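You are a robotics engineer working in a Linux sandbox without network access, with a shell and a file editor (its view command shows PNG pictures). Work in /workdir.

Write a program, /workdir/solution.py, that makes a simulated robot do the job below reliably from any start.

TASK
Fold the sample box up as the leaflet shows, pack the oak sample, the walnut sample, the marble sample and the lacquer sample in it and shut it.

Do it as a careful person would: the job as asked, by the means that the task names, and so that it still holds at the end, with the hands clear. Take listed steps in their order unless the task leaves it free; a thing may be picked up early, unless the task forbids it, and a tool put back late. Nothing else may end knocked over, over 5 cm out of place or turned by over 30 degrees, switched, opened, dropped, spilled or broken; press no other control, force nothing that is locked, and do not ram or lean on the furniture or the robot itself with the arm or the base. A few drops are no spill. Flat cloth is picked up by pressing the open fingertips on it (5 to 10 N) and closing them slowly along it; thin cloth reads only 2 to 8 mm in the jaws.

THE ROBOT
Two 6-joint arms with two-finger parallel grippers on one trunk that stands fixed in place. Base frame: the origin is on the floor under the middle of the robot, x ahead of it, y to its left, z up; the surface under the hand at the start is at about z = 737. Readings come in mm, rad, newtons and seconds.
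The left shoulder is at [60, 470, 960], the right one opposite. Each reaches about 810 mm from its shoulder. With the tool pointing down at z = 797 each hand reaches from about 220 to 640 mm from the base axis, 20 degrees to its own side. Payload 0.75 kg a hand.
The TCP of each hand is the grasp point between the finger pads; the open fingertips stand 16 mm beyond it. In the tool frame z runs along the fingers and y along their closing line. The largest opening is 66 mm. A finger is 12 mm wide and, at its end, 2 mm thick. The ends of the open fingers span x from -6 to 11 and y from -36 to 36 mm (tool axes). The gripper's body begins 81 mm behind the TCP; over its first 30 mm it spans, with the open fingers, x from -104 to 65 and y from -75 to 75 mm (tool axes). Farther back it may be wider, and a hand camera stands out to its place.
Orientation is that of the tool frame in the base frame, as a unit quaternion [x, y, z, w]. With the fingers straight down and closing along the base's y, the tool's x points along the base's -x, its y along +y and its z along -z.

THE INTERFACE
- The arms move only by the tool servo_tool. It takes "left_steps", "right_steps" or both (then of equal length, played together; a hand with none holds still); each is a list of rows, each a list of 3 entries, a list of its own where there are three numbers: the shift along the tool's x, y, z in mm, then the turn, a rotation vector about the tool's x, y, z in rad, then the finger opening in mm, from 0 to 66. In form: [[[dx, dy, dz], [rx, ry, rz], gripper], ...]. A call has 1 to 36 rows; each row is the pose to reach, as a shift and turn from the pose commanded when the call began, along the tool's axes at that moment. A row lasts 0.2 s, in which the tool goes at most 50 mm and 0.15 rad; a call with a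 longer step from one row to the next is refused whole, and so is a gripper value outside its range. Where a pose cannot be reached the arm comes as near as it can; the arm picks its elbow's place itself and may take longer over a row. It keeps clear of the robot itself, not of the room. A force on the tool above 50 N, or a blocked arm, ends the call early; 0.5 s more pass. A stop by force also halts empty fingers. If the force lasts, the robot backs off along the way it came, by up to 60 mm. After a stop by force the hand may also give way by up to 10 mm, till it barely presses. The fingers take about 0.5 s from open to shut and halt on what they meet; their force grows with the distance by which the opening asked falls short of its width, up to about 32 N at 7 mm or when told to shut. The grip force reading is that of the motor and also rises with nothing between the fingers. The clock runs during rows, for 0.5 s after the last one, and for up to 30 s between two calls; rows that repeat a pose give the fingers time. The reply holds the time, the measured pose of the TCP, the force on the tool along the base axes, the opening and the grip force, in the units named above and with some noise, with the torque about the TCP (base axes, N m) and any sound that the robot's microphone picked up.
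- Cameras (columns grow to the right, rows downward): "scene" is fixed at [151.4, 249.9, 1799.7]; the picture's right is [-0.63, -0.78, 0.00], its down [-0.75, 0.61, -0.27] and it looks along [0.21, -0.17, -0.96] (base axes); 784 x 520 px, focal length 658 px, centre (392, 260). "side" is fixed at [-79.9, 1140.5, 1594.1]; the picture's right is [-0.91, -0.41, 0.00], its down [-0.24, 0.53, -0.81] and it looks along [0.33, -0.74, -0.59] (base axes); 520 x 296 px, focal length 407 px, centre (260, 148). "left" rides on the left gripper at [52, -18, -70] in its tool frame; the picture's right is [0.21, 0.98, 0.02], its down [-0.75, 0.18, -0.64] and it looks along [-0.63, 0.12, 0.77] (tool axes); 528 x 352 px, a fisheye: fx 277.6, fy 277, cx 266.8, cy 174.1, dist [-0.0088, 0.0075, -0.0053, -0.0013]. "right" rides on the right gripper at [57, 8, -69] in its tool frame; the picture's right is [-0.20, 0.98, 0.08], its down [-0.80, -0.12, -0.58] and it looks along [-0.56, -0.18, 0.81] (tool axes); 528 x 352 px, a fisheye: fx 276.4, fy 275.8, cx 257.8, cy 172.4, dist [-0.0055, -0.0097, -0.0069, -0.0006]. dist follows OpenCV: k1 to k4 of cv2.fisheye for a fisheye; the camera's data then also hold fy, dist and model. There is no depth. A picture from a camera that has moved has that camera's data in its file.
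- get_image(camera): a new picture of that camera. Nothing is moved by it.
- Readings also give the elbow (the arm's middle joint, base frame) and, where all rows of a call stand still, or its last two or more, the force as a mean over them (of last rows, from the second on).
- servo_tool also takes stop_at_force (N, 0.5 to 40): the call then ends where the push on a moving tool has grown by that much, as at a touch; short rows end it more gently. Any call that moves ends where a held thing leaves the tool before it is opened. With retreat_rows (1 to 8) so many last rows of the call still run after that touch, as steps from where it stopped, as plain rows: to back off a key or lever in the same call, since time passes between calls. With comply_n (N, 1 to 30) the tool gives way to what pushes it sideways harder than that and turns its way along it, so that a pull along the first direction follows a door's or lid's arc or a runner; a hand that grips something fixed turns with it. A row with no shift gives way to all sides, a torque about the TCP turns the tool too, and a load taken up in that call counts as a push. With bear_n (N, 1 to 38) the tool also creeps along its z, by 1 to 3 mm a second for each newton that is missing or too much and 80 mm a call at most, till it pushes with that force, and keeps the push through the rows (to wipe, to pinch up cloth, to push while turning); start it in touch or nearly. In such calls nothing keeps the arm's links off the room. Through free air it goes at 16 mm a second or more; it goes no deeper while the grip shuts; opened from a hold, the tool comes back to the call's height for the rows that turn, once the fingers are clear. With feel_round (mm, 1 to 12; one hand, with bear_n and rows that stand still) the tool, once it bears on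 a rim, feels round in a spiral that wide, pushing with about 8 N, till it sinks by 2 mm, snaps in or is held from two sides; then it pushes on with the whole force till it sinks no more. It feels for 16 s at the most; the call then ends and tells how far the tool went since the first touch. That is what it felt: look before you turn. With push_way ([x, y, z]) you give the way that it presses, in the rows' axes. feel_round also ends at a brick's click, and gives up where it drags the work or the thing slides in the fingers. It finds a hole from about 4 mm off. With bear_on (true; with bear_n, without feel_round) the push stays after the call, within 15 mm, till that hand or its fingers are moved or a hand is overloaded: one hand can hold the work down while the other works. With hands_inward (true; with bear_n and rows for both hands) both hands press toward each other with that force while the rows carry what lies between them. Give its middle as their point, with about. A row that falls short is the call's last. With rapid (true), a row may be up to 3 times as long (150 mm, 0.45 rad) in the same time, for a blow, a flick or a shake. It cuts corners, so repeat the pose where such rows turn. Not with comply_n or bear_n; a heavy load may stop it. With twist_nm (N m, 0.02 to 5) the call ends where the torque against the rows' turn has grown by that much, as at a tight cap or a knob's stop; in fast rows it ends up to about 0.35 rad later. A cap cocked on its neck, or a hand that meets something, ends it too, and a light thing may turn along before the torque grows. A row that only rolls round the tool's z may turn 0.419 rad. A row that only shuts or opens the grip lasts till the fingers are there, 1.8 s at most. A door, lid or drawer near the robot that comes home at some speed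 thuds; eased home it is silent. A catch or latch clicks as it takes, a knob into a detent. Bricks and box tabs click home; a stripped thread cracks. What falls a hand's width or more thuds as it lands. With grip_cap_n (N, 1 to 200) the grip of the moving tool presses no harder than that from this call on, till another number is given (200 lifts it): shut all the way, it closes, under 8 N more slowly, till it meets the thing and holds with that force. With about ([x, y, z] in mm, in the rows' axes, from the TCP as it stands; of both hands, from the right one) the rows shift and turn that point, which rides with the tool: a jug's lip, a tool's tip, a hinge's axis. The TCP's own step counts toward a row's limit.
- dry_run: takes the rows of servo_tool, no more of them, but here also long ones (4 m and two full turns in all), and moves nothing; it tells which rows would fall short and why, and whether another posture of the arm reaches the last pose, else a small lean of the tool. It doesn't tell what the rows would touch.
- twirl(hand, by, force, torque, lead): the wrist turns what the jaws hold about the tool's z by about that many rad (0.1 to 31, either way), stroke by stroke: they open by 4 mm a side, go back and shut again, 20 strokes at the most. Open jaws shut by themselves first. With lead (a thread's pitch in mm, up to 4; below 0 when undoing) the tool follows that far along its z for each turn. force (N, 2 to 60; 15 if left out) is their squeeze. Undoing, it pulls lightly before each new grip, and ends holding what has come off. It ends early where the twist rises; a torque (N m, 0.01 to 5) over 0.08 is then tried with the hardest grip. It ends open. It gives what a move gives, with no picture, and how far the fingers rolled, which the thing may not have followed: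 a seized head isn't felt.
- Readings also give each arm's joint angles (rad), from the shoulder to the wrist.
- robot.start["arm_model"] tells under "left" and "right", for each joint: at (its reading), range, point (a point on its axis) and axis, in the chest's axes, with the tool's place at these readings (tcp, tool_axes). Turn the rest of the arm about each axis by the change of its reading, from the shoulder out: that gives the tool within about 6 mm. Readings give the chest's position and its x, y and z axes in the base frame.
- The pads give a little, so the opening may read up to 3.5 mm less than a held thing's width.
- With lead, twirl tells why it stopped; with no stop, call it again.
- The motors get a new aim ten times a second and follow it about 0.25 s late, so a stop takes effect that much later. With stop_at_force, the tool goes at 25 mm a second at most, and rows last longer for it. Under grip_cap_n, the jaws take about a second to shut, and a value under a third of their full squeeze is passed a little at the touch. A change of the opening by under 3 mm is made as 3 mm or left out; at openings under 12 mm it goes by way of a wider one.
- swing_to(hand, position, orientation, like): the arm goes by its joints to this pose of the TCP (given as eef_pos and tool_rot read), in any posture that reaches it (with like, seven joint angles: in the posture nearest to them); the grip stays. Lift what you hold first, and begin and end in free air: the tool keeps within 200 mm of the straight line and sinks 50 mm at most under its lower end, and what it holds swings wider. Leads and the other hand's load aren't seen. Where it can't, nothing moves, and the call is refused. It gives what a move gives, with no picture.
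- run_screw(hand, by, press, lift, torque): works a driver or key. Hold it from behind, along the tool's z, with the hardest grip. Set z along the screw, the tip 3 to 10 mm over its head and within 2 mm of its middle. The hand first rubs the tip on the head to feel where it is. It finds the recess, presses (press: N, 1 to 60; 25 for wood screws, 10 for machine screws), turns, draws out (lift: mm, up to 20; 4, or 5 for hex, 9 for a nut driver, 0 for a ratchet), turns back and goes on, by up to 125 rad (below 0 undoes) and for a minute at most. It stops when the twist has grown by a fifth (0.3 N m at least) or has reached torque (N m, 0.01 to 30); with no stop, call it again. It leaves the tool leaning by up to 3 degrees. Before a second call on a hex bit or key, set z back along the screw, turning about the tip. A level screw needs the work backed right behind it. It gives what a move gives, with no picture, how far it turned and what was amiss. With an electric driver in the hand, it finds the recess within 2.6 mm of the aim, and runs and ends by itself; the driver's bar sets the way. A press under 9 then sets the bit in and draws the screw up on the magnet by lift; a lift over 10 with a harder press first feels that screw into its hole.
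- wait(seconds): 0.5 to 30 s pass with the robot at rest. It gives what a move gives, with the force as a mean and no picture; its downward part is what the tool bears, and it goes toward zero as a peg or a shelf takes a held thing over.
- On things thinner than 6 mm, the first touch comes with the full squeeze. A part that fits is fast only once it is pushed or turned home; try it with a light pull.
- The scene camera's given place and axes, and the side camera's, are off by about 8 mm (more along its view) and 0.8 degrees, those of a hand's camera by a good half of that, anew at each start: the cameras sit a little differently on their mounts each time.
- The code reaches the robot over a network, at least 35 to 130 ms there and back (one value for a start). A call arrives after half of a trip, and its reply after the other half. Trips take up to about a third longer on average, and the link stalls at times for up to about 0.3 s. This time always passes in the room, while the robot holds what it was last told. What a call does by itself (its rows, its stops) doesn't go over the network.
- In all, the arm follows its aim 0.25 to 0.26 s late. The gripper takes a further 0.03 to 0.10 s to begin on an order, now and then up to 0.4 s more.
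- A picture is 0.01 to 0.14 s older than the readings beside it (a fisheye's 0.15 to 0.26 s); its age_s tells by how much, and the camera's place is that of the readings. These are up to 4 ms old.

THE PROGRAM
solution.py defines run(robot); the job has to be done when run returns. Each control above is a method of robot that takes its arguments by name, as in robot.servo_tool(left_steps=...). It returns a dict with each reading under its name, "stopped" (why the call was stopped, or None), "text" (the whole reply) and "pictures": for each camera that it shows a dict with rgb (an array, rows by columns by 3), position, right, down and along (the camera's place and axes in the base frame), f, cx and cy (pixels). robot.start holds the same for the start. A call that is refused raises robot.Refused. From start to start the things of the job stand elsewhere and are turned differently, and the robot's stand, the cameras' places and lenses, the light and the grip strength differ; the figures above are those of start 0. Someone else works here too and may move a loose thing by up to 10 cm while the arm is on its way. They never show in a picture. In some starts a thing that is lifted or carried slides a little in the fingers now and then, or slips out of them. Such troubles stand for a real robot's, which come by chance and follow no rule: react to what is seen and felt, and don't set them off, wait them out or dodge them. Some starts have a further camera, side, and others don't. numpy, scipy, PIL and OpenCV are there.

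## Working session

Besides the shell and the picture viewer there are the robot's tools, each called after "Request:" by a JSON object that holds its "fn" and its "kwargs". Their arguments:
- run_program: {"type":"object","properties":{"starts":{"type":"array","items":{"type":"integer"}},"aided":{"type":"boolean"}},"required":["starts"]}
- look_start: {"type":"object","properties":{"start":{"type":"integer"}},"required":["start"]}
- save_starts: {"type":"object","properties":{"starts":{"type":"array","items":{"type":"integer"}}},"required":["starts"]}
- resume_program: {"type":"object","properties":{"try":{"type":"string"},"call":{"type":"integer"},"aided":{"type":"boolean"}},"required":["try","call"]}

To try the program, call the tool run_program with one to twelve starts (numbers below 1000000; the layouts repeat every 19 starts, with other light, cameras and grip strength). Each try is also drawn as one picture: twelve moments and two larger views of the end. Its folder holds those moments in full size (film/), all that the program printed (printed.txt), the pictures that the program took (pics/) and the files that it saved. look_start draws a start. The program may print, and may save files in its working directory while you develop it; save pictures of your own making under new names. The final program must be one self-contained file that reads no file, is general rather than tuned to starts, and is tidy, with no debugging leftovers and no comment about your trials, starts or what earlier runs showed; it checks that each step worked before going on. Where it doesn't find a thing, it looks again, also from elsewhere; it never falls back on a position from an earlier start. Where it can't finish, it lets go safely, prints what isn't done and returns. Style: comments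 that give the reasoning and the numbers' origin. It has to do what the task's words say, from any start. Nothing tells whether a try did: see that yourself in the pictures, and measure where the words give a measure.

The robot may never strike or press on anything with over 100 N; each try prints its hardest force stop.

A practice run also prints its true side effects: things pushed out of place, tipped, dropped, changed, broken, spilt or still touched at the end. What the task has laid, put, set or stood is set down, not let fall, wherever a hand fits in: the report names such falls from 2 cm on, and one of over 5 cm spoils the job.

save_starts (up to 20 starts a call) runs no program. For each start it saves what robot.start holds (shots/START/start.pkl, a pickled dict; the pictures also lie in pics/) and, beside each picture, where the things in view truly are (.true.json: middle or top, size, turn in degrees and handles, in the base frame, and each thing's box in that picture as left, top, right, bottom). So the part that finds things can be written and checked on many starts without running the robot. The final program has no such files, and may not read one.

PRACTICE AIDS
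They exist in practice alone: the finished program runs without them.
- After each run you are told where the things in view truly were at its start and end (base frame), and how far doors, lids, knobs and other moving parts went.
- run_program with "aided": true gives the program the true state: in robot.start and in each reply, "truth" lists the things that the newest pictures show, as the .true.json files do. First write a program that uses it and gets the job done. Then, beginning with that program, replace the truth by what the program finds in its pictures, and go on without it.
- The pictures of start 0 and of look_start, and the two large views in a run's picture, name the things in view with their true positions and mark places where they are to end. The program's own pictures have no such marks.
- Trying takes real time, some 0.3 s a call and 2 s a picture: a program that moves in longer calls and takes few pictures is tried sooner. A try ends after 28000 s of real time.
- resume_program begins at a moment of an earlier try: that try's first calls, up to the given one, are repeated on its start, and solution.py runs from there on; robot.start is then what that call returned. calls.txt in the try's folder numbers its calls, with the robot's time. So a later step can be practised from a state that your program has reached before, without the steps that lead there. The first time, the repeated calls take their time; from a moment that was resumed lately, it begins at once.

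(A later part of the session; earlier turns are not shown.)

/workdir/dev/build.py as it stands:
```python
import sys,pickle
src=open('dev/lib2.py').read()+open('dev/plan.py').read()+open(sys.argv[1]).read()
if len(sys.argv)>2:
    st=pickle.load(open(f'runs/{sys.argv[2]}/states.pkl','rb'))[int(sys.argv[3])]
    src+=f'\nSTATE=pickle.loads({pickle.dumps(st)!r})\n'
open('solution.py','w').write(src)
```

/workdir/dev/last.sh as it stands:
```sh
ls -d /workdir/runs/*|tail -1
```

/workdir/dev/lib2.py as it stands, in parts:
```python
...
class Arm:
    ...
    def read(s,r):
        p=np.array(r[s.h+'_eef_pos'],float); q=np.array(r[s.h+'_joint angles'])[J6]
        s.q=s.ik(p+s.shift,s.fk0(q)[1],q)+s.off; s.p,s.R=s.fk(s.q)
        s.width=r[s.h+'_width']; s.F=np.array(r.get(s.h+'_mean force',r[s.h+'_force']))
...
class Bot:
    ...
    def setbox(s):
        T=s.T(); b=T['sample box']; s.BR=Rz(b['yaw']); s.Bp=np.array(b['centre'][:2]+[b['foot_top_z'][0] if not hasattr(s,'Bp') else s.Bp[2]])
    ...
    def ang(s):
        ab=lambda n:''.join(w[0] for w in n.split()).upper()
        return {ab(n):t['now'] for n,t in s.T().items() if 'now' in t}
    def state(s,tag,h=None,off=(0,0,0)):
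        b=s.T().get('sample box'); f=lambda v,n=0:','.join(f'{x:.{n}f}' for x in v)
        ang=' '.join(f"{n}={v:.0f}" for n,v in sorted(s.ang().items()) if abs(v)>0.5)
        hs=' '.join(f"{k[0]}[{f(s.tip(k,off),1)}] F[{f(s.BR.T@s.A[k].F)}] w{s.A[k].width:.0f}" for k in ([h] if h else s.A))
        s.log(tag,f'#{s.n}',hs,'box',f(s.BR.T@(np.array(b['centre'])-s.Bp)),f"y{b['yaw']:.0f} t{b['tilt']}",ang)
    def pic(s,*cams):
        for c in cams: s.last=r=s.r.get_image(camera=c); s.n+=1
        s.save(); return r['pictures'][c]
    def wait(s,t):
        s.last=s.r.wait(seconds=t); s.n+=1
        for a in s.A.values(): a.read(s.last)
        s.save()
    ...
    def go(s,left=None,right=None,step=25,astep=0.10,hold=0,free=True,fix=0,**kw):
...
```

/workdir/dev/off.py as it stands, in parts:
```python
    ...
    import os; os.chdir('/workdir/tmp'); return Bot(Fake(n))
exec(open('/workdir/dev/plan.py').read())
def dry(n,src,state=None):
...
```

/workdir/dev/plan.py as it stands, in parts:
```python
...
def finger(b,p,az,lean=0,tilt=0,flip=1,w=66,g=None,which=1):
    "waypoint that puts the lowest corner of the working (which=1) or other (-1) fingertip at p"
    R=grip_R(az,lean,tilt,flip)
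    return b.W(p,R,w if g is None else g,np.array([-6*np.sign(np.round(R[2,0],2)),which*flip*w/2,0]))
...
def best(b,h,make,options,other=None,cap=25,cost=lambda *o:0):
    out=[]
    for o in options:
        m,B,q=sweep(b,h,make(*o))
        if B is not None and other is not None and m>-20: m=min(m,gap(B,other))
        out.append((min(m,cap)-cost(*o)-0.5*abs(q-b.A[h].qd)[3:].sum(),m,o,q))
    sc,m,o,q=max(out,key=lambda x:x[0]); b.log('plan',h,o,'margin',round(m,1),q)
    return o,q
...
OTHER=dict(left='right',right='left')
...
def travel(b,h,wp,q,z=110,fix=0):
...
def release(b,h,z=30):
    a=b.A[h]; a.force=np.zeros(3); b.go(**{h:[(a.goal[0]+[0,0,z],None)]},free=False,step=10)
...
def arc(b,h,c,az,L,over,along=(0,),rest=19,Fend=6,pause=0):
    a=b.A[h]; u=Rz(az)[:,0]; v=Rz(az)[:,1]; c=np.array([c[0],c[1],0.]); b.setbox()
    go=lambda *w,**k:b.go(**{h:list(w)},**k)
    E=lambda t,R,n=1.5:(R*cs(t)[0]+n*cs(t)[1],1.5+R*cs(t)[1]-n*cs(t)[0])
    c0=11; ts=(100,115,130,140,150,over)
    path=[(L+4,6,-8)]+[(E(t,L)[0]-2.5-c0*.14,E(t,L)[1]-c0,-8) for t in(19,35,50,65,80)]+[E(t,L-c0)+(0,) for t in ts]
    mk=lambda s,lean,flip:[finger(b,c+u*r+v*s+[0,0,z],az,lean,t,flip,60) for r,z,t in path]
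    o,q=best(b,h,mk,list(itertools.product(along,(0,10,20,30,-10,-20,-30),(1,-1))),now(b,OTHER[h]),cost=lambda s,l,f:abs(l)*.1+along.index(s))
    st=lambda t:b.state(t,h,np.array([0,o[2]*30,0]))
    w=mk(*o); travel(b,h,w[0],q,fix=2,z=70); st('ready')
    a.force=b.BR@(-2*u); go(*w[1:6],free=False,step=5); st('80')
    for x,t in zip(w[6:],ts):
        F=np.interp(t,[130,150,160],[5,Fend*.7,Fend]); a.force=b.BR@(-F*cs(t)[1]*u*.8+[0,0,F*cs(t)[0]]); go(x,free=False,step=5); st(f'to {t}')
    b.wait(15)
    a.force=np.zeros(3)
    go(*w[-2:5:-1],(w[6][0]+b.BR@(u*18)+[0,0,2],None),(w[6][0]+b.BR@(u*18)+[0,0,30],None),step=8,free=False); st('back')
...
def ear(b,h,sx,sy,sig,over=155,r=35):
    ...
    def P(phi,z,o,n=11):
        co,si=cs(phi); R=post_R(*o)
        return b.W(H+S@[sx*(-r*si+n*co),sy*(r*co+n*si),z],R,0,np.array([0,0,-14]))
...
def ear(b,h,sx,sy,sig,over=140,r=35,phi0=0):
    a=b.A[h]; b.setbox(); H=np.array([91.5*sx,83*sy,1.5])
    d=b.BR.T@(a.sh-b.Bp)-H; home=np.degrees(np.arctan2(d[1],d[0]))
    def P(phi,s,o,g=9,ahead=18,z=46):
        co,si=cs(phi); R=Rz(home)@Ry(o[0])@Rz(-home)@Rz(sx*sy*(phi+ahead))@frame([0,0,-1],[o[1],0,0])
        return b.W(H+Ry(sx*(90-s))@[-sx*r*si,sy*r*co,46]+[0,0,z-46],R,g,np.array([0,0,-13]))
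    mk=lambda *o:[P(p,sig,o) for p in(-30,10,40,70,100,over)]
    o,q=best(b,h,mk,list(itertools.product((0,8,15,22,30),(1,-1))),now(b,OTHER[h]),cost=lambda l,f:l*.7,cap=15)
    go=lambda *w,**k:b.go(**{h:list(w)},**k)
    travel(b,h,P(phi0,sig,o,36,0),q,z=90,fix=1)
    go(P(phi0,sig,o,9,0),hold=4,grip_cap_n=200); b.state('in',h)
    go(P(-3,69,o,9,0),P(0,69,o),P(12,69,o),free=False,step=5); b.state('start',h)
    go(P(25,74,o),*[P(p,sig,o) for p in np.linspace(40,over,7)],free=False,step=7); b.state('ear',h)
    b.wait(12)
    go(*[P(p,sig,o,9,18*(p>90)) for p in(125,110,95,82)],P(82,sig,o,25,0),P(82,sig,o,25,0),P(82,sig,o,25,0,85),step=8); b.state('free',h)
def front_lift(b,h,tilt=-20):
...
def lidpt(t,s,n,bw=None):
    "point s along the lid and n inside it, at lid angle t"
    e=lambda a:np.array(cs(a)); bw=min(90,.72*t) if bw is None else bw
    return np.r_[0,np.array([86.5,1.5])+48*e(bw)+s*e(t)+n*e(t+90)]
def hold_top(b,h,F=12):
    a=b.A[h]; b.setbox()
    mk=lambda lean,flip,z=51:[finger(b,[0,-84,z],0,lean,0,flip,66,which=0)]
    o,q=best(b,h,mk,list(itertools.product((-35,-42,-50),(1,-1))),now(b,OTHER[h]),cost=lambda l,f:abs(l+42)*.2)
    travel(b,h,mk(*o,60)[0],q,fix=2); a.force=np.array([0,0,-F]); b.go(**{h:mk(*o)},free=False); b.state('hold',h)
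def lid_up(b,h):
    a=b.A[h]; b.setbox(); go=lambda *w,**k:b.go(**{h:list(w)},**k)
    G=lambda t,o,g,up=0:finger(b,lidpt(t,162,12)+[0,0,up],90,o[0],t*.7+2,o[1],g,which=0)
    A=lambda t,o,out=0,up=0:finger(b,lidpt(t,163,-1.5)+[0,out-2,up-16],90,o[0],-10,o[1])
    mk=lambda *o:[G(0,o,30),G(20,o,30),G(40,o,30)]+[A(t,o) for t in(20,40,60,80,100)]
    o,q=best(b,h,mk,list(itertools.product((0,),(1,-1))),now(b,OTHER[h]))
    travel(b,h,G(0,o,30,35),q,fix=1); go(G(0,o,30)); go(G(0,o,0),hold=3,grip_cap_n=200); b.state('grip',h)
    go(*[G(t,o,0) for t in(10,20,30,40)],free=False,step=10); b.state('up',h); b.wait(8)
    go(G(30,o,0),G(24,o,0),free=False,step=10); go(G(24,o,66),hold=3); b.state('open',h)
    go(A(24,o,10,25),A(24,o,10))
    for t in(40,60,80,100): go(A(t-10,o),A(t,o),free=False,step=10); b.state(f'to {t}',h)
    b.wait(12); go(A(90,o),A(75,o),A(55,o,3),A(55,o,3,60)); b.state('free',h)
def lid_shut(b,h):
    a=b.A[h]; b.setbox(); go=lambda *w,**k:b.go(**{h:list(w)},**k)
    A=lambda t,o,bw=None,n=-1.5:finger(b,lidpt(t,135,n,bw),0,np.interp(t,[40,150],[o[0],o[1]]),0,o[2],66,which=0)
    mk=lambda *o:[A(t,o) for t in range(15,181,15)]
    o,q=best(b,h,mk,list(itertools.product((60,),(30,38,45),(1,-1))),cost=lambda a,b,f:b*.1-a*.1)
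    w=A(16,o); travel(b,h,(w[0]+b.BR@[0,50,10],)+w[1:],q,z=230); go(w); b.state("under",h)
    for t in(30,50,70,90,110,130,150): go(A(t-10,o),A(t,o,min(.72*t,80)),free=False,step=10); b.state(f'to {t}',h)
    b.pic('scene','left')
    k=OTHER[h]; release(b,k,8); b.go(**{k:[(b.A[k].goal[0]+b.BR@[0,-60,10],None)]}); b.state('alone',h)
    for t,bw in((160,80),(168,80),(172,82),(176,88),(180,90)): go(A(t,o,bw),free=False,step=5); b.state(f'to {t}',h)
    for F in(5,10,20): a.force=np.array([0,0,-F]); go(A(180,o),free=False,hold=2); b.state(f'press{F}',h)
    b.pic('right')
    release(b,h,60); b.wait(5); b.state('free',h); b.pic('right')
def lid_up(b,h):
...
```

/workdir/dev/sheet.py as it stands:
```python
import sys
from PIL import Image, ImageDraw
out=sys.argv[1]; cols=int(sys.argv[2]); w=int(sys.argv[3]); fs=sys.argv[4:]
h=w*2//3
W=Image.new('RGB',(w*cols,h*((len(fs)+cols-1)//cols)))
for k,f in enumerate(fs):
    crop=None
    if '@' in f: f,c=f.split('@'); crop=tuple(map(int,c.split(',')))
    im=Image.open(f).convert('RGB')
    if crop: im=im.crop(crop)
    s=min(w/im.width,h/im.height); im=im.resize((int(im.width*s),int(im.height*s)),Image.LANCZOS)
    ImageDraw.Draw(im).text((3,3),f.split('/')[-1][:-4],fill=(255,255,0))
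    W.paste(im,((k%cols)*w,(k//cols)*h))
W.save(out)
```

```bash
cd /workdir; grep -v ^plan $(dev/last.sh)/log.txt | sed -E 's/ F\[[^]]*\]//; s/ t0 / /; s/ ([LR][F]E|[LR]S|FW|IW|WT)=[0-9-]*//g'
```

```text
hold #287 r[0.1,-79.4,52.5] w66 box 1,1,2 y0 LF=94 LLW=89 RLW=83
grip #291 l[-87.3,228.5,15.3] w2 box 0,0,2 y0 LBE=76 LF=94 LLW=91
up #292 l[-87.0,207.8,76.8] w2 box 1,0,4 y0 t2 BW=15 L=10 LBE=77 LF=94 LLW=91
up #293 l[-86.3,153.2,121.5] w2 box 2,1,8 y0 t4 BW=17 L=44 LBE=78 LF=94 LLW=90
open #297 l[-86.5,195.9,155.7] w30 box 0,1,2 y0 L=16 LBE=77 LF=94 LLW=89 RBE=80
under #300 l[11.9,280.6,52.4] w66 box 7,-9,2 y0 L=18 LBE=77 LF=126 LLW=89 RLW=83
to 30 #301 l[12.9,254.8,101.3] w66 box 8,-11,2 y0 L=37 LBE=77 LF=118 LLW=89 RLW=83
to 50 #302 l[5.3,208.1,143.3] w66 box 6,-8,2 y1 L=60 LF=99 LLW=89 RLW=83
to 70 #303 l[0.3,156.3,171.9] w66 box 3,-5,2 y2 BW=10 L=70 LF=94 LLW=89 RLW=83
to 90 #304 l[-3.8,99.4,186.2] w66 box 2,-4,2 y2 L=24 LBE=77 LLW=89 RBE=80 RLW=83
to 110 #305 l[-3.9,41.0,181.4] w66 box 2,-4,2 y2 BW=2 L=24 LBE=77 LLW=89 RBE=80
to 130 #306 l[-5.4,-1.1,158.3] w66 box 2,-4,2 y2 BW=2 L=24 LBE=77 LLW=89 RBE=80
to 150 #307 l[-6.4,-32.7,121.3] w66 box 2,-4,2 y2 BW=2 L=24 LBE=77 LLW=89 RBE=80
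alone #311 l[-6.2,-32.8,121.3] w66 box -1,-2,2 y2 BW=2 L=24 LBE=77 LLW=89 RBE=80
to 160 #312 l[-6.6,-40.8,100.0] w66 box -1,-2,2 y2 BW=2 L=24 LBE=77 LLW=89 RBE=80
to 168 #313 l[-6.1,-47.1,81.7] w66 box -1,-2,2 y2 BW=2 L=24 LBE=77 LLW=89 RBE=80
to 172 #314 l[-6.7,-50.1,72.9] w66 box -1,-2,2 y2 BW=2 L=24 LBE=77 LLW=89 RBE=80
to 176 #315 l[-6.7,-56.6,64.3] w66 box -1,-2,2 y2 BW=2 L=24 LBE=77 LLW=89 RBE=80
to 180 #316 l[-6.6,-58.0,54.8] w66 box -1,-2,2 y2 BW=2 L=24 LBE=77 LLW=89 RBE=80
press5 #317 l[-9.0,-56.6,47.5] w66 box -1,-2,2 y2 BW=2 L=24 LBE=77 LLW=89 RBE=80
press10 #318 l[-10.1,-54.6,39.9] w66 box -1,-2,2 y2 BW=2 L=24 LBE=77 LLW=89 RBE=80
press20 #319 l[-13.8,-48.1,23.4] w66 box -1,-2,2 y2 BW=2 L=24 LBE=77 LLW=89 RBE=80
free #322 l[-9.5,-59.8,113.6] w66 box -1,-2,2 y2 BW=2 L=24 LBE=77 LLW=89 RBE=80
```

```bash
cd /workdir; python - <<'E'
s=open('dev/plan.py').read()
s=s.replace("""    go(P(-3,69,o,9,0),P(0,69,o),P(12,69,o),free=False,step=5); b.state('start',h)
    go(P(25,74,o),*[P(p,sig,o) for p in np.linspace(40,over,7)],free=False,step=7)""","""    if phi0<20: go(P(-3,sig-7,o,9,0),P(0,sig-7,o),P(25,sig-7,o),free=False,step=5); b.state('start',h)
    go(*[P(p,sig,o) for p in np.linspace(max(40,phi0),over,7)],free=False,step=7)""")
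s=s.replace("mk=lambda *o:[P(p,sig,o) for p in(-30,10,40,70,100,over)]","mk=lambda *o:[P(p,sig,o) for p in np.linspace(phi0-18,over,6)]")
s=s.replace("for p in(125,110,95,82)],P(82,sig,o,25,0),P(82,sig,o,25,0),P(82,sig,o,25,0,85)","for p in(125,110,95,90)],P(90,sig,o,25,0),P(90,sig,o,25,0),P(90,sig,o,25,0,85)")
open('dev/plan.py','w').write(s)
E
cat > dev/e24.py <<'E'
def main(b):
    ear(b,'left',1,1,89,155,phi0=79); ear(b,'left',-1,1,89,155,phi0=77); lid_up(b,'left')
    if hasattr(b.r,'Refused') and b.ang().get('BW',30)+b.ang().get('L',0)<25: return
    lid_shut(b,'left')
E
python dev/off.py 4 dev/e24.py 044_start4 287 2>&1 | head -12; python dev/build.py dev/e24.py 044_start4 287
```

```text
plan left (8, 1) margin 18.2 [ 0.809  0.866  1.147 -0.003  0.989  0.618]
plan left (0, -1) margin 35.4 [0.991 0.703 1.461 0.    0.978 1.218]
plan left (-1, -1) margin 37.3 [0.788 0.42  2.129 0.267 0.483 2.129]
plan left (60, 30, -1) margin 39.4 [0.183 0.629 2.134 1.526 1.02  0.44 ]
calls 327
```

Request:
{"fn": "resume_program", "kwargs": {"try": "044_start4", "call": 287, "aided": true}}

```text
start 4: the program ran to its end; ended at 906 s after 47 calls; force stops 0; side effects: sample box lid is still touched; picture: runs/045_start4/film.png
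truly, at the start (base frame, mm): sample box middle [411.0, 119.0, 733.0], turned 6.0 degrees; oak sample middle [558.0, -128.0, 740.0], turned 19.0 degrees; sample box inside top [411.0, 120.0, 734.0], turned 6.0 degrees; walnut sample middle [422.0, -217.0, 740.0], turned -43.0 degrees; marble sample middle [517.0, -280.0, 740.0], turned -156.0 degrees; lacquer sample middle [331.0, -157.0, 740.0], turned 121.0 degrees; sample box left front ear middle [309.0, -6.0, 733.0], turned to -0.0 degrees (shut 90.0, open 0.0); sample box left side middle [296.0, 105.0, 733.0], turned to 0.0 degrees (shut 90.0, open 0.0); sample box front wall middle [424.0, 8.0, 733.0], turned to -0.0 degrees (shut 90.0, open 0.0); sample box wall top middle [427.0, -19.0, 733.0], turned to -0.0 degrees (shut 90.0, open 0.0); sample box inner wall middle [430.0, -45.0, 733.0], turned to 0.0 degrees (shut 90.0, open 0.0); sample box left back ear middle [284.0, 215.0, 733.0], turned to 0.0 degrees (shut 90.0, open 0.0); sample box back wall middle [399.0, 229.0, 733.0], turned to -0.0 degrees (shut 90.0, open 0.0); sample box right front ear middle [539.0, 20.0, 733.0], turned to -0.0 degrees (shut 90.0, open 0.0); sample box right side middle [526.0, 132.0, 733.0], turned to 0.0 degrees (shut 90.0, open 0.0); sample box left lid wing middle [281.0, 325.0, 733.0], turned to 0.0 degrees (shut 90.0, open 0.0)
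truly, at the end (base frame, mm): sample box middle [394.0, -66.0, 733.0], turned 0.0 degrees; oak sample middle [598.0, -196.0, 740.0], turned 20.0 degrees; walnut sample middle [422.0, -217.0, 740.0], turned -43.0 degrees; marble sample middle [517.0, -280.0, 740.0], turned -156.0 degrees; lacquer sample middle [327.0, -249.0, 740.0], turned 121.0 degrees; sample box lid flap middle [393.0, -127.0, 842.0], turned to 88.9 degrees (shut 90.0, open 0.0); sample box wall top middle [393.0, -150.0, 781.0], turned to 89.3 degrees (shut 90.0, open 0.0); sample box lid middle [394.0, -46.0, 820.0], turned to 67.1 degrees (shut 90.0, open 0.0); sample box front wall middle [393.0, -153.0, 757.0], turned to 89.4 degrees (shut 90.0, open 0.0); sample box inner wall middle [393.0, -146.0, 757.0], turned to 89.8 degrees (shut 90.0, open 0.0); sample box left lid wing middle [306.0, -57.0, 805.0], turned to 88.8 degrees (shut 90.0, open 0.0); sample box right lid wing middle [482.0, -59.0, 805.0], turned to 87.1 degrees (shut 90.0, open 0.0); sample box left side middle [302.0, -66.0, 757.0], turned to 89.2 degrees (shut 90.0, open 0.0); sample box right side middle [486.0, -67.0, 757.0], turned to 89.2 degrees (shut 90.0, open 0.0); sample box back wall middle [394.0, 23.0, 757.0], turned to 84.0 degrees (shut 90.0, open 0.0); sample box left back ear middle [330.0, 18.0, 757.0], turned to 89.1 degrees (shut 90.0, open 0.0)
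truly, parts that move: sample box left front ear turns from 90 (shut) to 0 (open) degrees: -0 at the start, -0 to -0 on the way, -0 at the end; sample box left side turns from 90 (shut) to 0 (open) degrees: 0 at the start, 0 to 89.2 on the way, 89.2 at the end; sample box front wall turns from 90 (shut) to 0 (open) degrees: -0 at the start, -0 to 90.6 on the way, 89.4 at the end; sample box wall top turns from 90 (shut) to 0 (open) degrees: -0 at the start, -0 to 90.4 on the way, 89.3 at the end; sample box inner wall turns from 90 (shut) to 0 (open) degrees: 0 at the start, 0 to 92.1 on the way, 89.8 at the end; sample box left back ear turns from 90 (shut) to 0 (open) degrees: 0 at the start, 0 to 148.8 on the way, 89.1 at the end; sample box back wall turns from 90 (shut) to 0 (open) degrees: -0 at the start, -0.2 to 90.6 on the way, 84 at the end; sample box right front ear turns from 90 (shut) to 0 (open) degrees: -0 at the start, -0 to -0 on the way, -0 at the end
```

```bash
cd /workdir; grep -v ^plan $(dev/last.sh)/log.txt | sed -E 's/ F\[[^]]*\]//; s/ t0 / /; s/ ([LR][F]E|[LR]S|FW|IW|WT)=[0-9-]*//g'
```

```text
in #290 l[58.3,88.8,34.5] w9 box 0,0,2 y0 LBE=76 RBE=79 RLW=83
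ear #291 l[79.4,50.2,36.7] w9 box 0,0,2 y0 LBE=76 RBE=159 RLW=83
free #293 l[59.2,80.7,74.8] w25 box 0,0,2 y0 LBE=76 RBE=95 RLW=83
in #296 l[-58.6,90.8,34.7] w8 box 0,0,2 y0 LBE=76 LLW=89 RBE=95
ear #297 l[-74.9,51.2,34.1] w9 box 0,0,2 y0 LBE=148 LLW=89 RBE=95
free #299 l[-55.5,83.7,72.7] w26 box 0,1,2 y0 LBE=89 LLW=89 RBE=95
grip #303 l[-86.2,228.1,15.4] w2 box 1,-1,2 y0 LBE=89 LF=94 LLW=91
up #304 l[-86.5,207.9,76.7] w2 box 1,0,4 y0 t2 BW=20 L=4 LBE=89 LF=94 LLW=91
up #305 l[-85.6,151.5,122.5] w2 box 2,-1,2 y0 BW=53 L=3 LBE=89 LF=94 LLW=90
open #309 l[-86.4,196.4,157.8] w30 box 1,-1,2 y0 L=-1 LBE=89 LF=94 LLW=89 RBE=95
under #311 l[0.7,262.0,52.4] w66 box 1,-1,2 y0 BW=23 L=-1 LF=94 LLW=89 RLW=83
to 30 #312 l[0.3,245.4,88.7] w66 box 1,-1,2 y0 BW=32 L=2 LF=94 LLW=89 RLW=83
to 50 #313 l[1.8,209.2,136.1] w66 box 1,-1,2 y0 BW=46 L=6 LF=94 LLW=89 RLW=83
to 70 #314 l[1.6,160.2,167.7] w66 box 1,-1,2 y0 BW=62 L=9 LF=94 LLW=89 RLW=83
to 90 #315 l[0.4,102.0,185.7] w66 box 1,-1,2 y0 BW=81 L=9 LF=94 LLW=89 RLW=83
to 110 #316 l[-0.7,44.9,180.8] w66 box 1,-1,2 y0 BW=91 L=18 LF=94 LLW=89 RLW=83
to 130 #317 l[0.2,2.1,160.2] w66 box 1,-1,2 y0 BW=91 L=37 LF=94 LLW=89 RLW=83
to 150 #318 l[-0.5,-29.7,125.5] w66 box 1,-1,2 y0 BW=90 L=56 LF=94 LLW=89 RLW=87
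alone #322 l[-1.3,-29.7,124.8] w66 box 1,-1,2 y0 BW=90 L=56 LF=94 LLW=89 RLW=87
to 160 #323 l[-1.1,-40.0,102.8] w66 box 1,0,2 y0 BW=90 L=67 LF=94 LLW=89 RLW=87
to 168 #324 l[-0.7,-45.6,85.2] w66 box 1,0,2 y0 BW=90 L=74 LF=94 LLW=89 RLW=87
to 172 #325 l[0.8,-49.4,82.8] w66 box 2,-3,2 y0 BW=90 L=76 LF=94 LLW=89 RLW=87
to 176 #326 l[4.0,-57.8,82.8] w66 box 5,-12,2 y0 BW=90 L=76 LF=94 LLW=89 RLW=87
to 180 #327 l[5.4,-62.9,82.6] w66 box 6,-17,2 y1 BW=91 L=76 LF=94 LLW=89 RLW=87
press5 #328 l[5.8,-63.3,82.4] w66 box 6,-17,2 y1 BW=91 L=76 LF=94 LLW=89 RLW=87
press10 #329 l[5.7,-63.3,82.2] w66 box 6,-17,2 y1 BW=91 L=76 LF=94 LLW=89 RLW=87
press20 #330 l[5.7,-63.0,81.7] w66 box 6,-17,2 y1 BW=90 L=76 LF=93 LLW=89 RLW=87
free #333 l[-1.3,-55.7,115.7] w66 box 1,-26,2 y0 BW=84 L=67 LBE=89 LF=89 LLW=89 RLW=87
```

```bash
cd /workdir; cat > dev/e24.py <<'E'
def main(b):
    h='left'; a=b.A[h]; b.setbox(); go=lambda *w,**k:b.go(**{h:list(w)},**k)
    A=lambda t,bw,n=-1.5:finger(b,lidpt(t,135,n,bw),0,30,0,-1,66,which=0)
    for t,bw in((158,78),(166,76),(171,76),(174,82)): go(A(t,bw),free=False,step=5); b.state(f'to {t}',h)
    k=OTHER[h]; release(b,k,4); b.go(**{k:[(b.A[k].goal[0]+b.BR@[0,-60,10],None)]}); b.state('alone',h)
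    for t,bw in((177,88),(180,90)): go(A(t,bw),free=False,step=5); b.state(f'to {t}',h)
    for F in(5,10,20): a.force=np.array([0,0,-F]); go(A(180,90),free=False,hold=2); b.state(f'press{F}',h)
    b.pic('right')
    release(b,h,60); b.wait(20); b.state('free',h); b.pic('right','left','scene')
E
python dev/build.py dev/e24.py 045_start4 318
```

```text
(no output)
```

Request:
{"fn": "resume_program", "kwargs": {"try": "045_start4", "call": 318, "aided": true}}

```text
start 4: the program ran to its end; ended at 922 s after 17 calls; force stops 0; side effects: sample box lid is still touched; picture: runs/046_start4/film.png
truly, at the start (base frame, mm): sample box middle [411.0, 119.0, 733.0], turned 6.0 degrees; oak sample middle [558.0, -128.0, 740.0], turned 19.0 degrees; sample box inside top [411.0, 120.0, 734.0], turned 6.0 degrees; walnut sample middle [422.0, -217.0, 740.0], turned -43.0 degrees; marble sample middle [517.0, -280.0, 740.0], turned -156.0 degrees; lacquer sample middle [331.0, -157.0, 740.0], turned 121.0 degrees; sample box left front ear middle [309.0, -6.0, 733.0], turned to -0.0 degrees (shut 90.0, open 0.0); sample box left side middle [296.0, 105.0, 733.0], turned to 0.0 degrees (shut 90.0, open 0.0); sample box front wall middle [424.0, 8.0, 733.0], turned to -0.0 degrees (shut 90.0, open 0.0); sample box wall top middle [427.0, -19.0, 733.0], turned to -0.0 degrees (shut 90.0, open 0.0); sample box inner wall middle [430.0, -45.0, 733.0], turned to 0.0 degrees (shut 90.0, open 0.0); sample box left back ear middle [284.0, 215.0, 733.0], turned to 0.0 degrees (shut 90.0, open 0.0); sample box back wall middle [399.0, 229.0, 733.0], turned to -0.0 degrees (shut 90.0, open 0.0); sample box right front ear middle [539.0, 20.0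, 733.0], turned to -0.0 degrees (shut 90.0, open 0.0); sample box right side middle [526.0, 132.0, 733.0], turned to 0.0 degrees (shut 90.0, open 0.0); sample box left lid wing middle [281.0, 325.0, 733.0], turned to 0.0 degrees (shut 90.0, open 0.0)
truly, at the end (base frame, mm): sample box middle [394.0, -60.0, 733.0], turned -1.0 degrees; oak sample middle [598.0, -196.0, 740.0], turned 20.0 degrees; sample box inside top [394.0, -59.0, 734.0], turned -1.0 degrees; walnut sample middle [422.0, -217.0, 740.0], turned -43.0 degrees; marble sample middle [517.0, -280.0, 740.0], turned -156.0 degrees; lacquer sample middle [327.0, -249.0, 740.0], turned 121.0 degrees; sample box lid flap middle [392.0, -130.0, 865.0], turned to -8.5 degrees (shut 90.0, open 0.0); sample box wall top middle [392.0, -144.0, 781.0], turned to 90.0 degrees (shut 90.0, open 0.0); sample box lid middle [394.0, -42.0, 817.0], turned to 69.1 degrees (shut 90.0, open 0.0); sample box front wall middle [392.0, -147.0, 757.0], turned to 89.4 degrees (shut 90.0, open 0.0); sample box inner wall middle [392.0, -140.0, 757.0], turned to 89.1 degrees (shut 90.0, open 0.0); sample box left lid wing middle [306.0, -51.0, 802.0], turned to 88.2 degrees (shut 90.0, open 0.0); sample box right lid wing middle [482.0, -55.0, 802.0], turned to 87.5 degrees (shut 90.0, open 0.0); sample box left side middle [302.0, -59.0, 757.0], turned to 89.6 degrees (shut 90.0, open 0.0); sample box right side middle [485.0, -62.0, 757.0], turned to 89.6 degrees (shut 90.0, open 0.0); sample box back wall middle [395.0, 29.0, 757.0], turned to 84.1 degrees (shut 90.0, open 0.0)
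truly, parts that move: sample box left front ear turns from 90 (shut) to 0 (open) degrees: -0 at the start, -0 to -0 on the way, -0 at the end; sample box left side turns from 90 (shut) to 0 (open) degrees: 0 at the start, 0 to 89.6 on the way, 89.6 at the end; sample box front wall turns from 90 (shut) to 0 (open) degrees: -0 at the start, -0 to 90.7 on the way, 89.4 at the end; sample box wall top turns from 90 (shut) to 0 (open) degrees: -0 at the start, -0 to 91.2 on the way, 90 at the end; sample box inner wall turns from 90 (shut) to 0 (open) degrees: 0 at the start, 0 to 92.1 on the way, 89.1 at the end; sample box left back ear turns from 90 (shut) to 0 (open) degrees: 0 at the start, 0 to 148.8 on the way, 88.9 at the end; sample box back wall turns from 90 (shut) to 0 (open) degrees: -0 at the start, -0.2 to 91.4 on the way, 84.1 at the end; sample box right front ear turns from 90 (shut) to 0 (open) degrees: -0 at the start, -0 to -0 on the way, -0 at the end
```

```bash
cd /workdir; grep -v ^plan $(dev/last.sh)/log.txt | sed -E 's/ F\[[^]]*\]//; s/ t0 / /; s/ ([LR][F]E|[LR]S|FW|IW|WT)=[0-9-]*//g';  python dev/sheet.py tmp/s.png 3 500 $(ls $(dev/last.sh)/pics/*.png | tail -3)
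```

```text
to 158 #319 l[-1.7,-37.3,108.1] w66 box 0,0,2 y0 BW=90 L=64 LF=94 LLW=89 RLW=87
to 166 #320 l[-0.9,-42.2,97.5] w66 box 0,0,3 y0 t1 BW=91 L=69 LF=94 LLW=89 RLW=87
to 171 #321 l[0.5,-45.5,98.5] w66 box 2,-1,5 y0 t2 BW=91 L=68 LF=96 LLW=89 RLW=87
to 174 #322 l[3.1,-52.6,100.8] w66 box 4,-2,10 y-1 t6 BW=91 L=68 LF=98 LLW=89 RLW=87
alone #324 l[-1.7,-53.1,74.5] w66 box 0,-7,2 y-1 BW=90 L=80 LF=65 LLW=89 RLW=88
to 177 #325 l[-0.9,-55.2,65.7] w66 box 1,-7,2 y0 BW=90 L=83 LF=59 LLW=89 RLW=88
to 180 #326 l[0.3,-57.9,61.4] w66 box 2,-9,2 y0 BW=91 L=85 LF=48 LLW=89 RLW=88
press5 #327 l[0.4,-58.3,58.2] w66 box 2,-9,2 y0 BW=90 L=86 LF=36 LLW=89 RLW=88
press10 #328 l[0.2,-56.9,55.0] w66 box 2,-9,2 y0 BW=89 L=89 LF=16 LLW=89 RLW=88
press20 #329 l[-0.9,-54.0,45.7] w66 box 1,-7,2 y0 BW=87 L=94 LF=-59 LLW=88 RLW=88
free #332 l[-2.7,-56.7,114.7] w66 box 0,-19,2 y-1 BW=84 L=69 LF=-8 LLW=88 RLW=88
```

View /workdir/tmp/s.png

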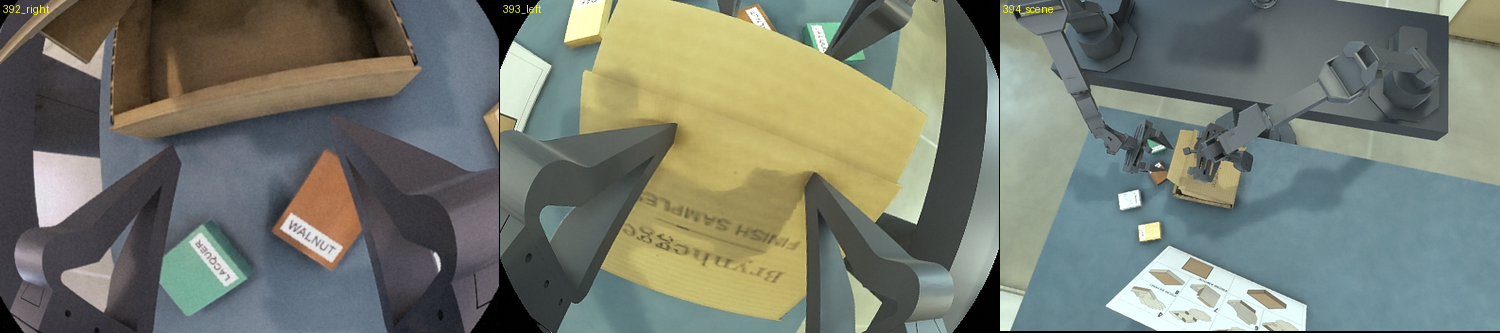

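```bash
cd /workdir; cat > dev/e24.py <<'E'
def main(b):
    h='left'; a=b.A[h]; b.setbox(); go=lambda *w,**k:b.go(**{h:list(w)},**k)
    A=lambda t,bw,n=-1.5:finger(b,lidpt(t,135,n,bw),0,30,0,-1,66,which=0)
    T=lambda y,z=57:finger(b,[0,y,z],0,-42,0,1,66,which=0)
    a.force=np.array([0,0,-3.]); go(A(168,90),free=False); b.state('rest')
    b.go(right=[T(-105)],fix=2)
    for y in(-92,-88,-84,-80): b.go(right=[T(y)],free=False,step=3); b.state(f'tuck {y}')
    b.go(right=[T(-140,65)]); a.force=np.zeros(3)
    for t,bw in((177,90),(180,90)): go(A(t,bw),free=False,step=5); b.state(f'to {t}',h)
    for F in(5,10,20): a.force=np.array([0,0,-F]); go(A(180,90),free=False,hold=2); b.state(f'press{F}',h)
    b.pic('right')
    release(b,h,60); b.wait(20); b.state('free',h); b.pic('right','left','scene')
E
python dev/build.py dev/e24.py 045_start4 324
```

```text
(no output)
```

Request:
{"fn": "resume_program", "kwargs": {"try": "045_start4", "call": 324, "aided": true}}

```text
start 4: the program ran to its end; ended at 929 s after 18 calls; force stops 0; side effects: sample box lid is still touched; picture: runs/047_start4/film.png
truly, at the start (base frame, mm): sample box middle [411.0, 119.0, 733.0], turned 6.0 degrees; oak sample middle [558.0, -128.0, 740.0], turned 19.0 degrees; sample box inside top [411.0, 120.0, 734.0], turned 6.0 degrees; walnut sample middle [422.0, -217.0, 740.0], turned -43.0 degrees; marble sample middle [517.0, -280.0, 740.0], turned -156.0 degrees; lacquer sample middle [331.0, -157.0, 740.0], turned 121.0 degrees; sample box left front ear middle [309.0, -6.0, 733.0], turned to -0.0 degrees (shut 90.0, open 0.0); sample box left side middle [296.0, 105.0, 733.0], turned to 0.0 degrees (shut 90.0, open 0.0); sample box front wall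 middle [424.0, 8.0, 733.0], turned to -0.0 degrees (shut 90.0, open 0.0); sample box wall top middle [427.0, -19.0, 733.0], turned to -0.0 degrees (shut 90.0, open 0.0); sample box inner wall middle [430.0, -45.0, 733.0], turned to 0.0 degrees (shut 90.0, open 0.0); sample box left back ear middle [284.0, 215.0, 733.0], turned to 0.0 degrees (shut 90.0, open 0.0); sample box back wall middle [399.0, 229.0, 733.0], turned to -0.0 degrees (shut 90.0, open 0.0); sample box right front ear middle [539.0, 20.0, 733.0], turned to -0.0 degrees (shut 90.0, open 0.0); sample box right side middle [526.0, 132.0, 733.0], turned to 0.0 degrees (shut 90.0, open 0.0); sample box left lid wing middle [281.0, 325.0, 733.0], turned to 0.0 degrees (shut 90.0, open 0.0)
truly, at the end (base frame, mm): sample box middle [394.0, -56.0, 733.0], turned 0.0 degrees; oak sample middle [598.0, -196.0, 740.0], turned 20.0 degrees; walnut sample middle [422.0, -217.0, 740.0], turned -43.0 degrees; marble sample middle [517.0, -280.0, 740.0], turned -156.0 degrees; lacquer sample middle [327.0, -249.0, 740.0], turned 121.0 degrees; sample box lid flap middle [394.0, -118.0, 834.0], turned to 93.4 degrees (shut 90.0, open 0.0); sample box wall top middle [394.0, -139.0, 781.0], turned to 87.0 degrees (shut 90.0, open 0.0); sample box lid middle [395.0, -38.0, 817.0], turned to 69.5 degrees (shut 90.0, open 0.0); sample box front wall middle [394.0, -143.0, 757.0], turned to 89.4 degrees (shut 90.0, open 0.0); sample box inner wall middle [394.0, -136.0, 757.0], turned to 92.1 degrees (shut 90.0, open 0.0); sample box right lid wing middle [482.0, -49.0, 801.0], turned to 87.5 degrees (shut 90.0, open 0.0); sample box left side middle [303.0, -55.0, 757.0], turned to 89.4 degrees (shut 90.0, open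 0.0); sample box right side middle [486.0, -57.0, 757.0], turned to 89.6 degrees (shut 90.0, open 0.0); sample box back wall middle [395.0, 33.0, 757.0], turned to 84.2 degrees (shut 90.0, open 0.0); leaflet middle [764.0, 52.0, 864.0], turned -102.0 degrees
truly, parts that move: sample box left front ear turns from 90 (shut) to 0 (open) degrees: -0 at the start, -0 to -0 on the way, -0 at the end; sample box left side turns from 90 (shut) to 0 (open) degrees: 0 at the start, 0 to 89.4 on the way, 89.4 at the end; sample box front wall turns from 90 (shut) to 0 (open) degrees: -0 at the start, -0 to 90.5 on the way, 89.4 at the end; sample box wall top turns from 90 (shut) to 0 (open) degrees: -0 at the start, -0 to 87.1 on the way, 87 at the end; sample box inner wall turns from 90 (shut) to 0 (open) degrees: 0 at the start, 0 to 92.1 on the way, 92.1 at the end; sample box left back ear turns from 90 (shut) to 0 (open) degrees: 0 at the start, 0 to 0 on the way, 0 at the end; sample box back wall turns from 90 (shut) to 0 (open) degrees: -0 at the start, -0 to 90.5 on the way, 84.2 at the end; sample box right front ear turns from 90 (shut) to 0 (open) degrees: -0 at the start, -0 to -0 on the way, -0 at the end
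```

```bash
cd /workdir; grep -v ^plan $(dev/last.sh)/log.txt | sed -E 's/ F\[[^]]*\]//g; s/ t0 / /; s/ ([LR][F]E|[LR]S|FW|IW|WT)=[0-9-]*//g';  python dev/sheet.py tmp/s.png 3 500 $(ls $(dev/last.sh)/pics/*.png | tail -3)
```

```text
rest #325 l[-0.1,-51.0,82.9] w66 r[-2.7,-140.0,73.7] w66 box 2,-5,2 y0 BW=90 L=76 LF=94 LLW=89 RLW=87
tuck -92 #327 l[-0.0,-51.4,82.8] w66 r[2.1,-89.4,59.5] w66 box 2,-5,2 y0 BW=90 L=76 LF=95 LLW=89 RLW=87
tuck -88 #328 l[-0.3,-50.8,79.2] w66 r[0.9,-84.6,59.3] w66 box 2,-3,2 y0 BW=90 L=77 LF=103 LLW=89 RLW=87
tuck -84 #329 l[-0.3,-50.8,79.2] w66 r[1.6,-80.6,58.8] w66 box 2,-2,2 y-1 BW=90 L=78 LF=111 LLW=89 RLW=87
tuck -80 #330 l[-0.3,-50.7,79.1] w66 r[1.9,-77.2,58.9] w66 box 2,-1,2 y-1 BW=90 L=78 LF=120 LLW=89 RLW=87
to 177 #332 l[-0.1,-56.8,64.1] w66 box 2,-5,2 y-1 BW=90 L=84 LF=95 LLW=89 RLW=88
to 180 #333 l[-0.1,-57.8,58.6] w66 box 2,-5,2 y-1 BW=90 L=86 LF=94 LLW=89 RLW=88
press5 #334 l[-0.7,-57.0,53.0] w66 box 1,-4,2 y-1 BW=90 L=88 LF=94 LLW=89 RLW=88
press10 #335 l[-2.2,-53.7,46.4] w66 box 0,-1,2 y-1 BW=90 L=91 LF=94 LLW=89 RLW=88
press20 #336 l[-2.5,-52.7,44.3] w66 box -1,0,2 y-1 BW=90 L=92 LF=94 LLW=89 RLW=88
free #339 l[-1.7,-56.7,114.3] w66 box 0,-16,2 y0 BW=84 L=70 LF=93 RLW=88
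```

View /workdir/tmp/s.png

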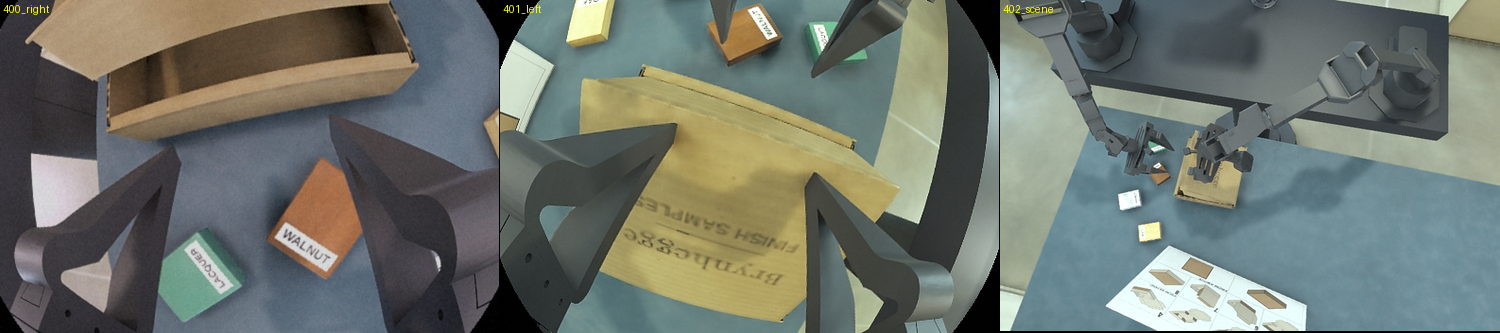

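```bash
cd /workdir
python - <<'E'
s=open('dev/plan.py').read()
s=s.replace("ts=(100,115,130,140,150,over)","ts=[t for t in(92,100,115,130,140,150) if t<over]+[over]")
i=s.index("    for t in(30,50,70,90,110,130,150): go("); j=s.index("def lid_up",i)
s=s[:i]+'''    go(*[A(t,o) for t in range(20,151,10)],free=False,step=12); b.state('over',h); b.wait(12)
    go(*[A(t,o) for t in range(140,69,-10)],step=15); b.state('stands',h)
def lid_in(b,h):
    a=b.A[h]; k=OTHER[h]; b.setbox(); go=lambda *w,**k:b.go(**{h:list(w)},**k)
    A=lambda t,o,bw=90,w=52:finger(b,lidpt(t,50,-1.5,bw),-90,o[0],min(50,196-t),o[1],w)
    mk=lambda *o:[A(t,o) for t in range(90,181,15)]
    o,q=best(b,h,mk,list(itertools.product((0,),(1,-1))))
    travel(b,h,A(75,o,40,60),q,z=130); go(A(90,o,54,60),A(110,o,75,60),A(130,o,90,60),A(146,o),free=False,step=8); b.state('146',h)
    release(b,k,6)
    T=lambda y,z=56:finger(b,[0,y,z],0,-25,0,1,66,which=0)
    b.go(**{k:[T(-130)]},fix=2); go(A(158,o),free=False,step=4); b.state('158'); b.pic('scene')
    for y in(-105,-95,-87): b.go(**{k:[T(y)]},free=False,step=4); b.state(f'tuck {y}')
    for t in(163,168,173): go(A(t,o),free=False,step=4); b.state(f'down {t}')
    a.force=np.array([0,0,-5.]); go(A(173,o),free=False); b.state('push'); b.pic('scene')
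'''+s[j:]
s=s.replace("bw=min(90,.72*t)","bw=min(90,.9*t)")
open('dev/plan.py','w').write(s)
E
cat > dev/e24.py <<'E'
def main(b):
    arc(b,'left',(0,297),90,39.7,108)
    release(b,'right',70); hold_top(b,'right')
    ear(b,'left',1,1,89,152,phi0=79); ear(b,'left',-1,1,89,157,phi0=77); lid_up(b,'left')
    lid_shut(b,'left'); lid_in(b,'left')
E
python dev/off.py 4 dev/e24.py 042_start4 270 2>&1 | head -12; python dev/build.py dev/e24.py 042_start4 270
```

```text
plan left (0, -30, 1) margin 29.7 [0.374 0.738 1.617 0.323 1.254 0.179]
plan right (-42, 1) margin 48.0 [0.554 0.557 1.921 1.255 0.65  1.065]
plan left (8, 1) margin 24.8 [ 0.806  0.851  1.176 -0.003  0.974  0.633]
plan left (0, -1) margin 34.9 [0.992 0.696 1.475 0.    0.971 1.236]
plan left (-1, -1) margin 37.4 [0.795 0.412 2.146 0.266 0.471 2.152]
plan left (60, 30, -1) margin 40.1 [0.18  0.611 2.168 1.549 1.015 0.422]
plan left (0, -1) margin 21.2 [ 0.629  0.565  1.886  1.484  0.661 -0.595]
calls 317
```

Request:
{"fn": "resume_program", "kwargs": {"try": "042_start4", "call": 270, "aided": true}}

```text
start 4: the program ran to its end; ended at 916 s after 55 calls; force stops 0; side effects: sample box lid is still touched; sample box flap is still touched; picture: runs/048_start4/film.png
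truly, at the start (base frame, mm): sample box middle [411.0, 119.0, 733.0], turned 6.0 degrees; oak sample middle [558.0, -128.0, 740.0], turned 19.0 degrees; sample box inside top [411.0, 120.0, 734.0], turned 6.0 degrees; walnut sample middle [422.0, -217.0, 740.0], turned -43.0 degrees; marble sample middle [517.0, -280.0, 740.0], turned -156.0 degrees; lacquer sample middle [331.0, -157.0, 740.0], turned 121.0 degrees; sample box left front ear middle [309.0, -6.0, 733.0], turned to -0.0 degrees (shut 90.0, open 0.0); sample box left side middle [296.0, 105.0, 733.0], turned to 0.0 degrees (shut 90.0, open 0.0); sample box front wall middle [424.0, 8.0, 733.0], turned to -0.0 degrees (shut 90.0, open 0.0); sample box wall top middle [427.0, -19.0, 733.0], turned to -0.0 degrees (shut 90.0, open 0.0); sample box inner wall middle [430.0, -45.0, 733.0], turned to 0.0 degrees (shut 90.0, open 0.0); sample box left back ear middle [284.0, 215.0, 733.0], turned to 0.0 degrees (shut 90.0, open 0.0); sample box back wall middle [399.0, 229.0, 733.0], turned to -0.0 degrees (shut 90.0, open 0.0); sample box right front ear middle [539.0, 20.0, 733.0], turned to -0.0 degrees (shut 90.0, open 0.0); sample box right side middle [526.0, 132.0, 733.0], turned to 0.0 degrees (shut 90.0, open 0.0); sample box left lid wing middle [281.0, 325.0, 733.0], turned to 0.0 degrees (shut 90.0, open 0.0)
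truly, at the end (base frame, mm): sample box middle [396.0, -61.0, 733.0], turned -1.0 degrees; oak sample middle [598.0, -196.0, 740.0], turned 20.0 degrees; sample box inside top [396.0, -59.0, 734.0], turned -1.0 degrees; walnut sample middle [422.0, -217.0, 740.0], turned -43.0 degrees; marble sample middle [517.0, -280.0, 740.0], turned -156.0 degrees; lacquer sample middle [327.0, -249.0, 740.0], turned 121.0 degrees; sample box wall top middle [394.0, -145.0, 781.0], turned to 87.0 degrees (shut 90.0, open 0.0); sample box inner wall middle [394.0, -141.0, 757.0], turned to 92.1 degrees (shut 90.0, open 0.0); sample box front wall middle [394.0, -148.0, 757.0], turned to 89.4 degrees (shut 90.0, open 0.0); sample box back wall middle [398.0, 25.0, 757.0], turned to 90.6 degrees (shut 90.0, open 0.0); sample box lid flap middle [395.0, -121.0, 857.0], turned to 88.5 degrees (shut 90.0, open 0.0); sample box lid middle [396.0, -42.0, 827.0], turned to 54.9 degrees (shut 90.0, open 0.0); sample box right front ear middle [457.0, -146.0, 757.0], turned to 89.6 degrees (shut 90.0, open 0.0); sample box left front ear middle [332.0, -143.0, 757.0], turned to 89.6 degrees (shut 90.0, open 0.0); sample box right back ear middle [462.0, 19.0, 757.0], turned to 93.4 degrees (shut 90.0, open 0.0); sample box left back ear middle [333.0, 22.0, 757.0], turned to 91.8 degrees (shut 90.0, open 0.0)
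truly, parts that move: sample box left front ear turns from 90 (shut) to 0 (open) degrees: -0 at the start, -0 to 90.9 on the way, 89.6 at the end; sample box left side turns from 90 (shut) to 0 (open) degrees: 0 at the start, 0 to 89.2 on the way, 89.1 at the end; sample box front wall turns from 90 (shut) to 0 (open) degrees: -0 at the start, -0 to 90.6 on the way, 89.4 at the end; sample box wall top turns from 90 (shut) to 0 (open) degrees: -0 at the start, -0 to 87.4 on the way, 87 at the end; sample box inner wall turns from 90 (shut) to 0 (open) degrees: 0 at the start, 0 to 92.1 on the way, 92.1 at the end; sample box left back ear turns from 90 (shut) to 0 (open) degrees: 0 at the start, 0 to 150.8 on the way, 91.8 at the end; sample box back wall turns from 90 (shut) to 0 (open) degrees: -0 at the start, -0.9 to 90.7 on the way, 90.6 at the end; sample box right front ear turns from 90 (shut) to 0 (open) degrees: -0 at the start, -0 to 90.2 on the way, 89.6 at the end
```

```bash
cd /workdir; grep -v ^plan $(dev/last.sh)/log.txt | sed -E 's/ F\[[^]]*\]//g; s/ t0 / /; s/ ([LR][F]E|[LR]S|FW|IW|WT)=[0-9-]*//g' | tail -n +13
```

```text
free #295 l[-56.0,84.3,72.8] w26 box 0,1,2 y0 LBE=90 RBE=93
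grip #299 l[-88.4,229.0,14.4] w2 box 0,0,2 y0 LF=60 LLW=90
up #300 l[-86.5,208.0,78.8] w2 box 1,0,5 y0 t2 L=4 LF=60 LLW=91
up #301 l[-85.8,151.8,124.8] w2 box 2,-1,2 y0 L=2 LBE=90 LF=60 LLW=90
open #305 l[-86.2,193.6,157.6] w30 box 2,-2,2 y0 L=-1 LF=60 LLW=89
under #307 l[1.5,261.6,54.8] w66 box 2,-3,2 y0 L=-1 LF=60 LLW=89 RLW=83
over #309 l[1.4,-34.4,122.9] w66 box 2,-3,2 y0 L=58 LF=60 LLW=89 RLW=87
stands #311 l[-0.5,149.7,174.3] w66 box 2,-3,2 y0 L=32 LF=60 LLW=89 RLW=83
146 #313 l[6.5,68.2,59.6] w52 box 2,-2,2 y-1 BW=91 L=47 LBE=95 LF=60 RBE=95
158 #316 l[1.7,60.0,57.4] w52 r[0.3,-123.8,57.9] w66 box -1,-11,2 y0 BW=90 L=56 LBE=90 LF=60 RBE=93
tuck -105 #318 l[1.8,60.0,57.3] w52 r[0.3,-99.7,58.0] w66 box -1,-11,2 y0 BW=90 L=56 LBE=90 LF=60 RBE=93
tuck -95 #319 l[1.9,59.9,57.4] w52 r[0.8,-92.0,57.0] w66 box -2,-11,2 y0 BW=90 L=56 LBE=90 LF=67 RBE=93
tuck -87 #320 l[1.9,59.9,57.4] w52 r[0.5,-85.5,56.6] w66 box -1,-11,2 y0 BW=90 L=56 LBE=90 LF=79 RBE=93
down 163 #321 l[3.1,59.7,59.4] w52 r[0.2,-85.3,56.5] w66 box -1,-12,2 y0 BW=91 L=56 LBE=90 LF=81 RBE=93
down 168 #322 l[4.2,58.6,61.4] w52 r[0.2,-85.4,56.3] w66 box 0,-14,2 y-1 BW=91 L=55 LBE=90 LF=85 RBE=93
down 173 #323 l[5.7,57.0,63.5] w52 r[0.4,-86.2,55.4] w66 box 1,-17,2 y-1 BW=91 L=55 LBE=92 LF=88 RBE=93
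push #324 l[5.8,57.1,63.6] w52 r[0.4,-86.4,55.0] w66 box 1,-17,2 y-1 BW=91 L=55 LBE=92 LF=88 RBE=93
```

```bash
cd /workdir; ls $(dev/last.sh)/film; python dev/sheet.py tmp/s.png 2 750 $(ls $(dev/last.sh)/film/* | tail -2)
```

```text
00_555s.png
01_586s.png
02_619s.png
03_651s.png
04_697s.png
05_734s.png
06_773s.png
07_825s.png
08_874s.png
09_907s.png
10_916s.png
11_916s.png
```

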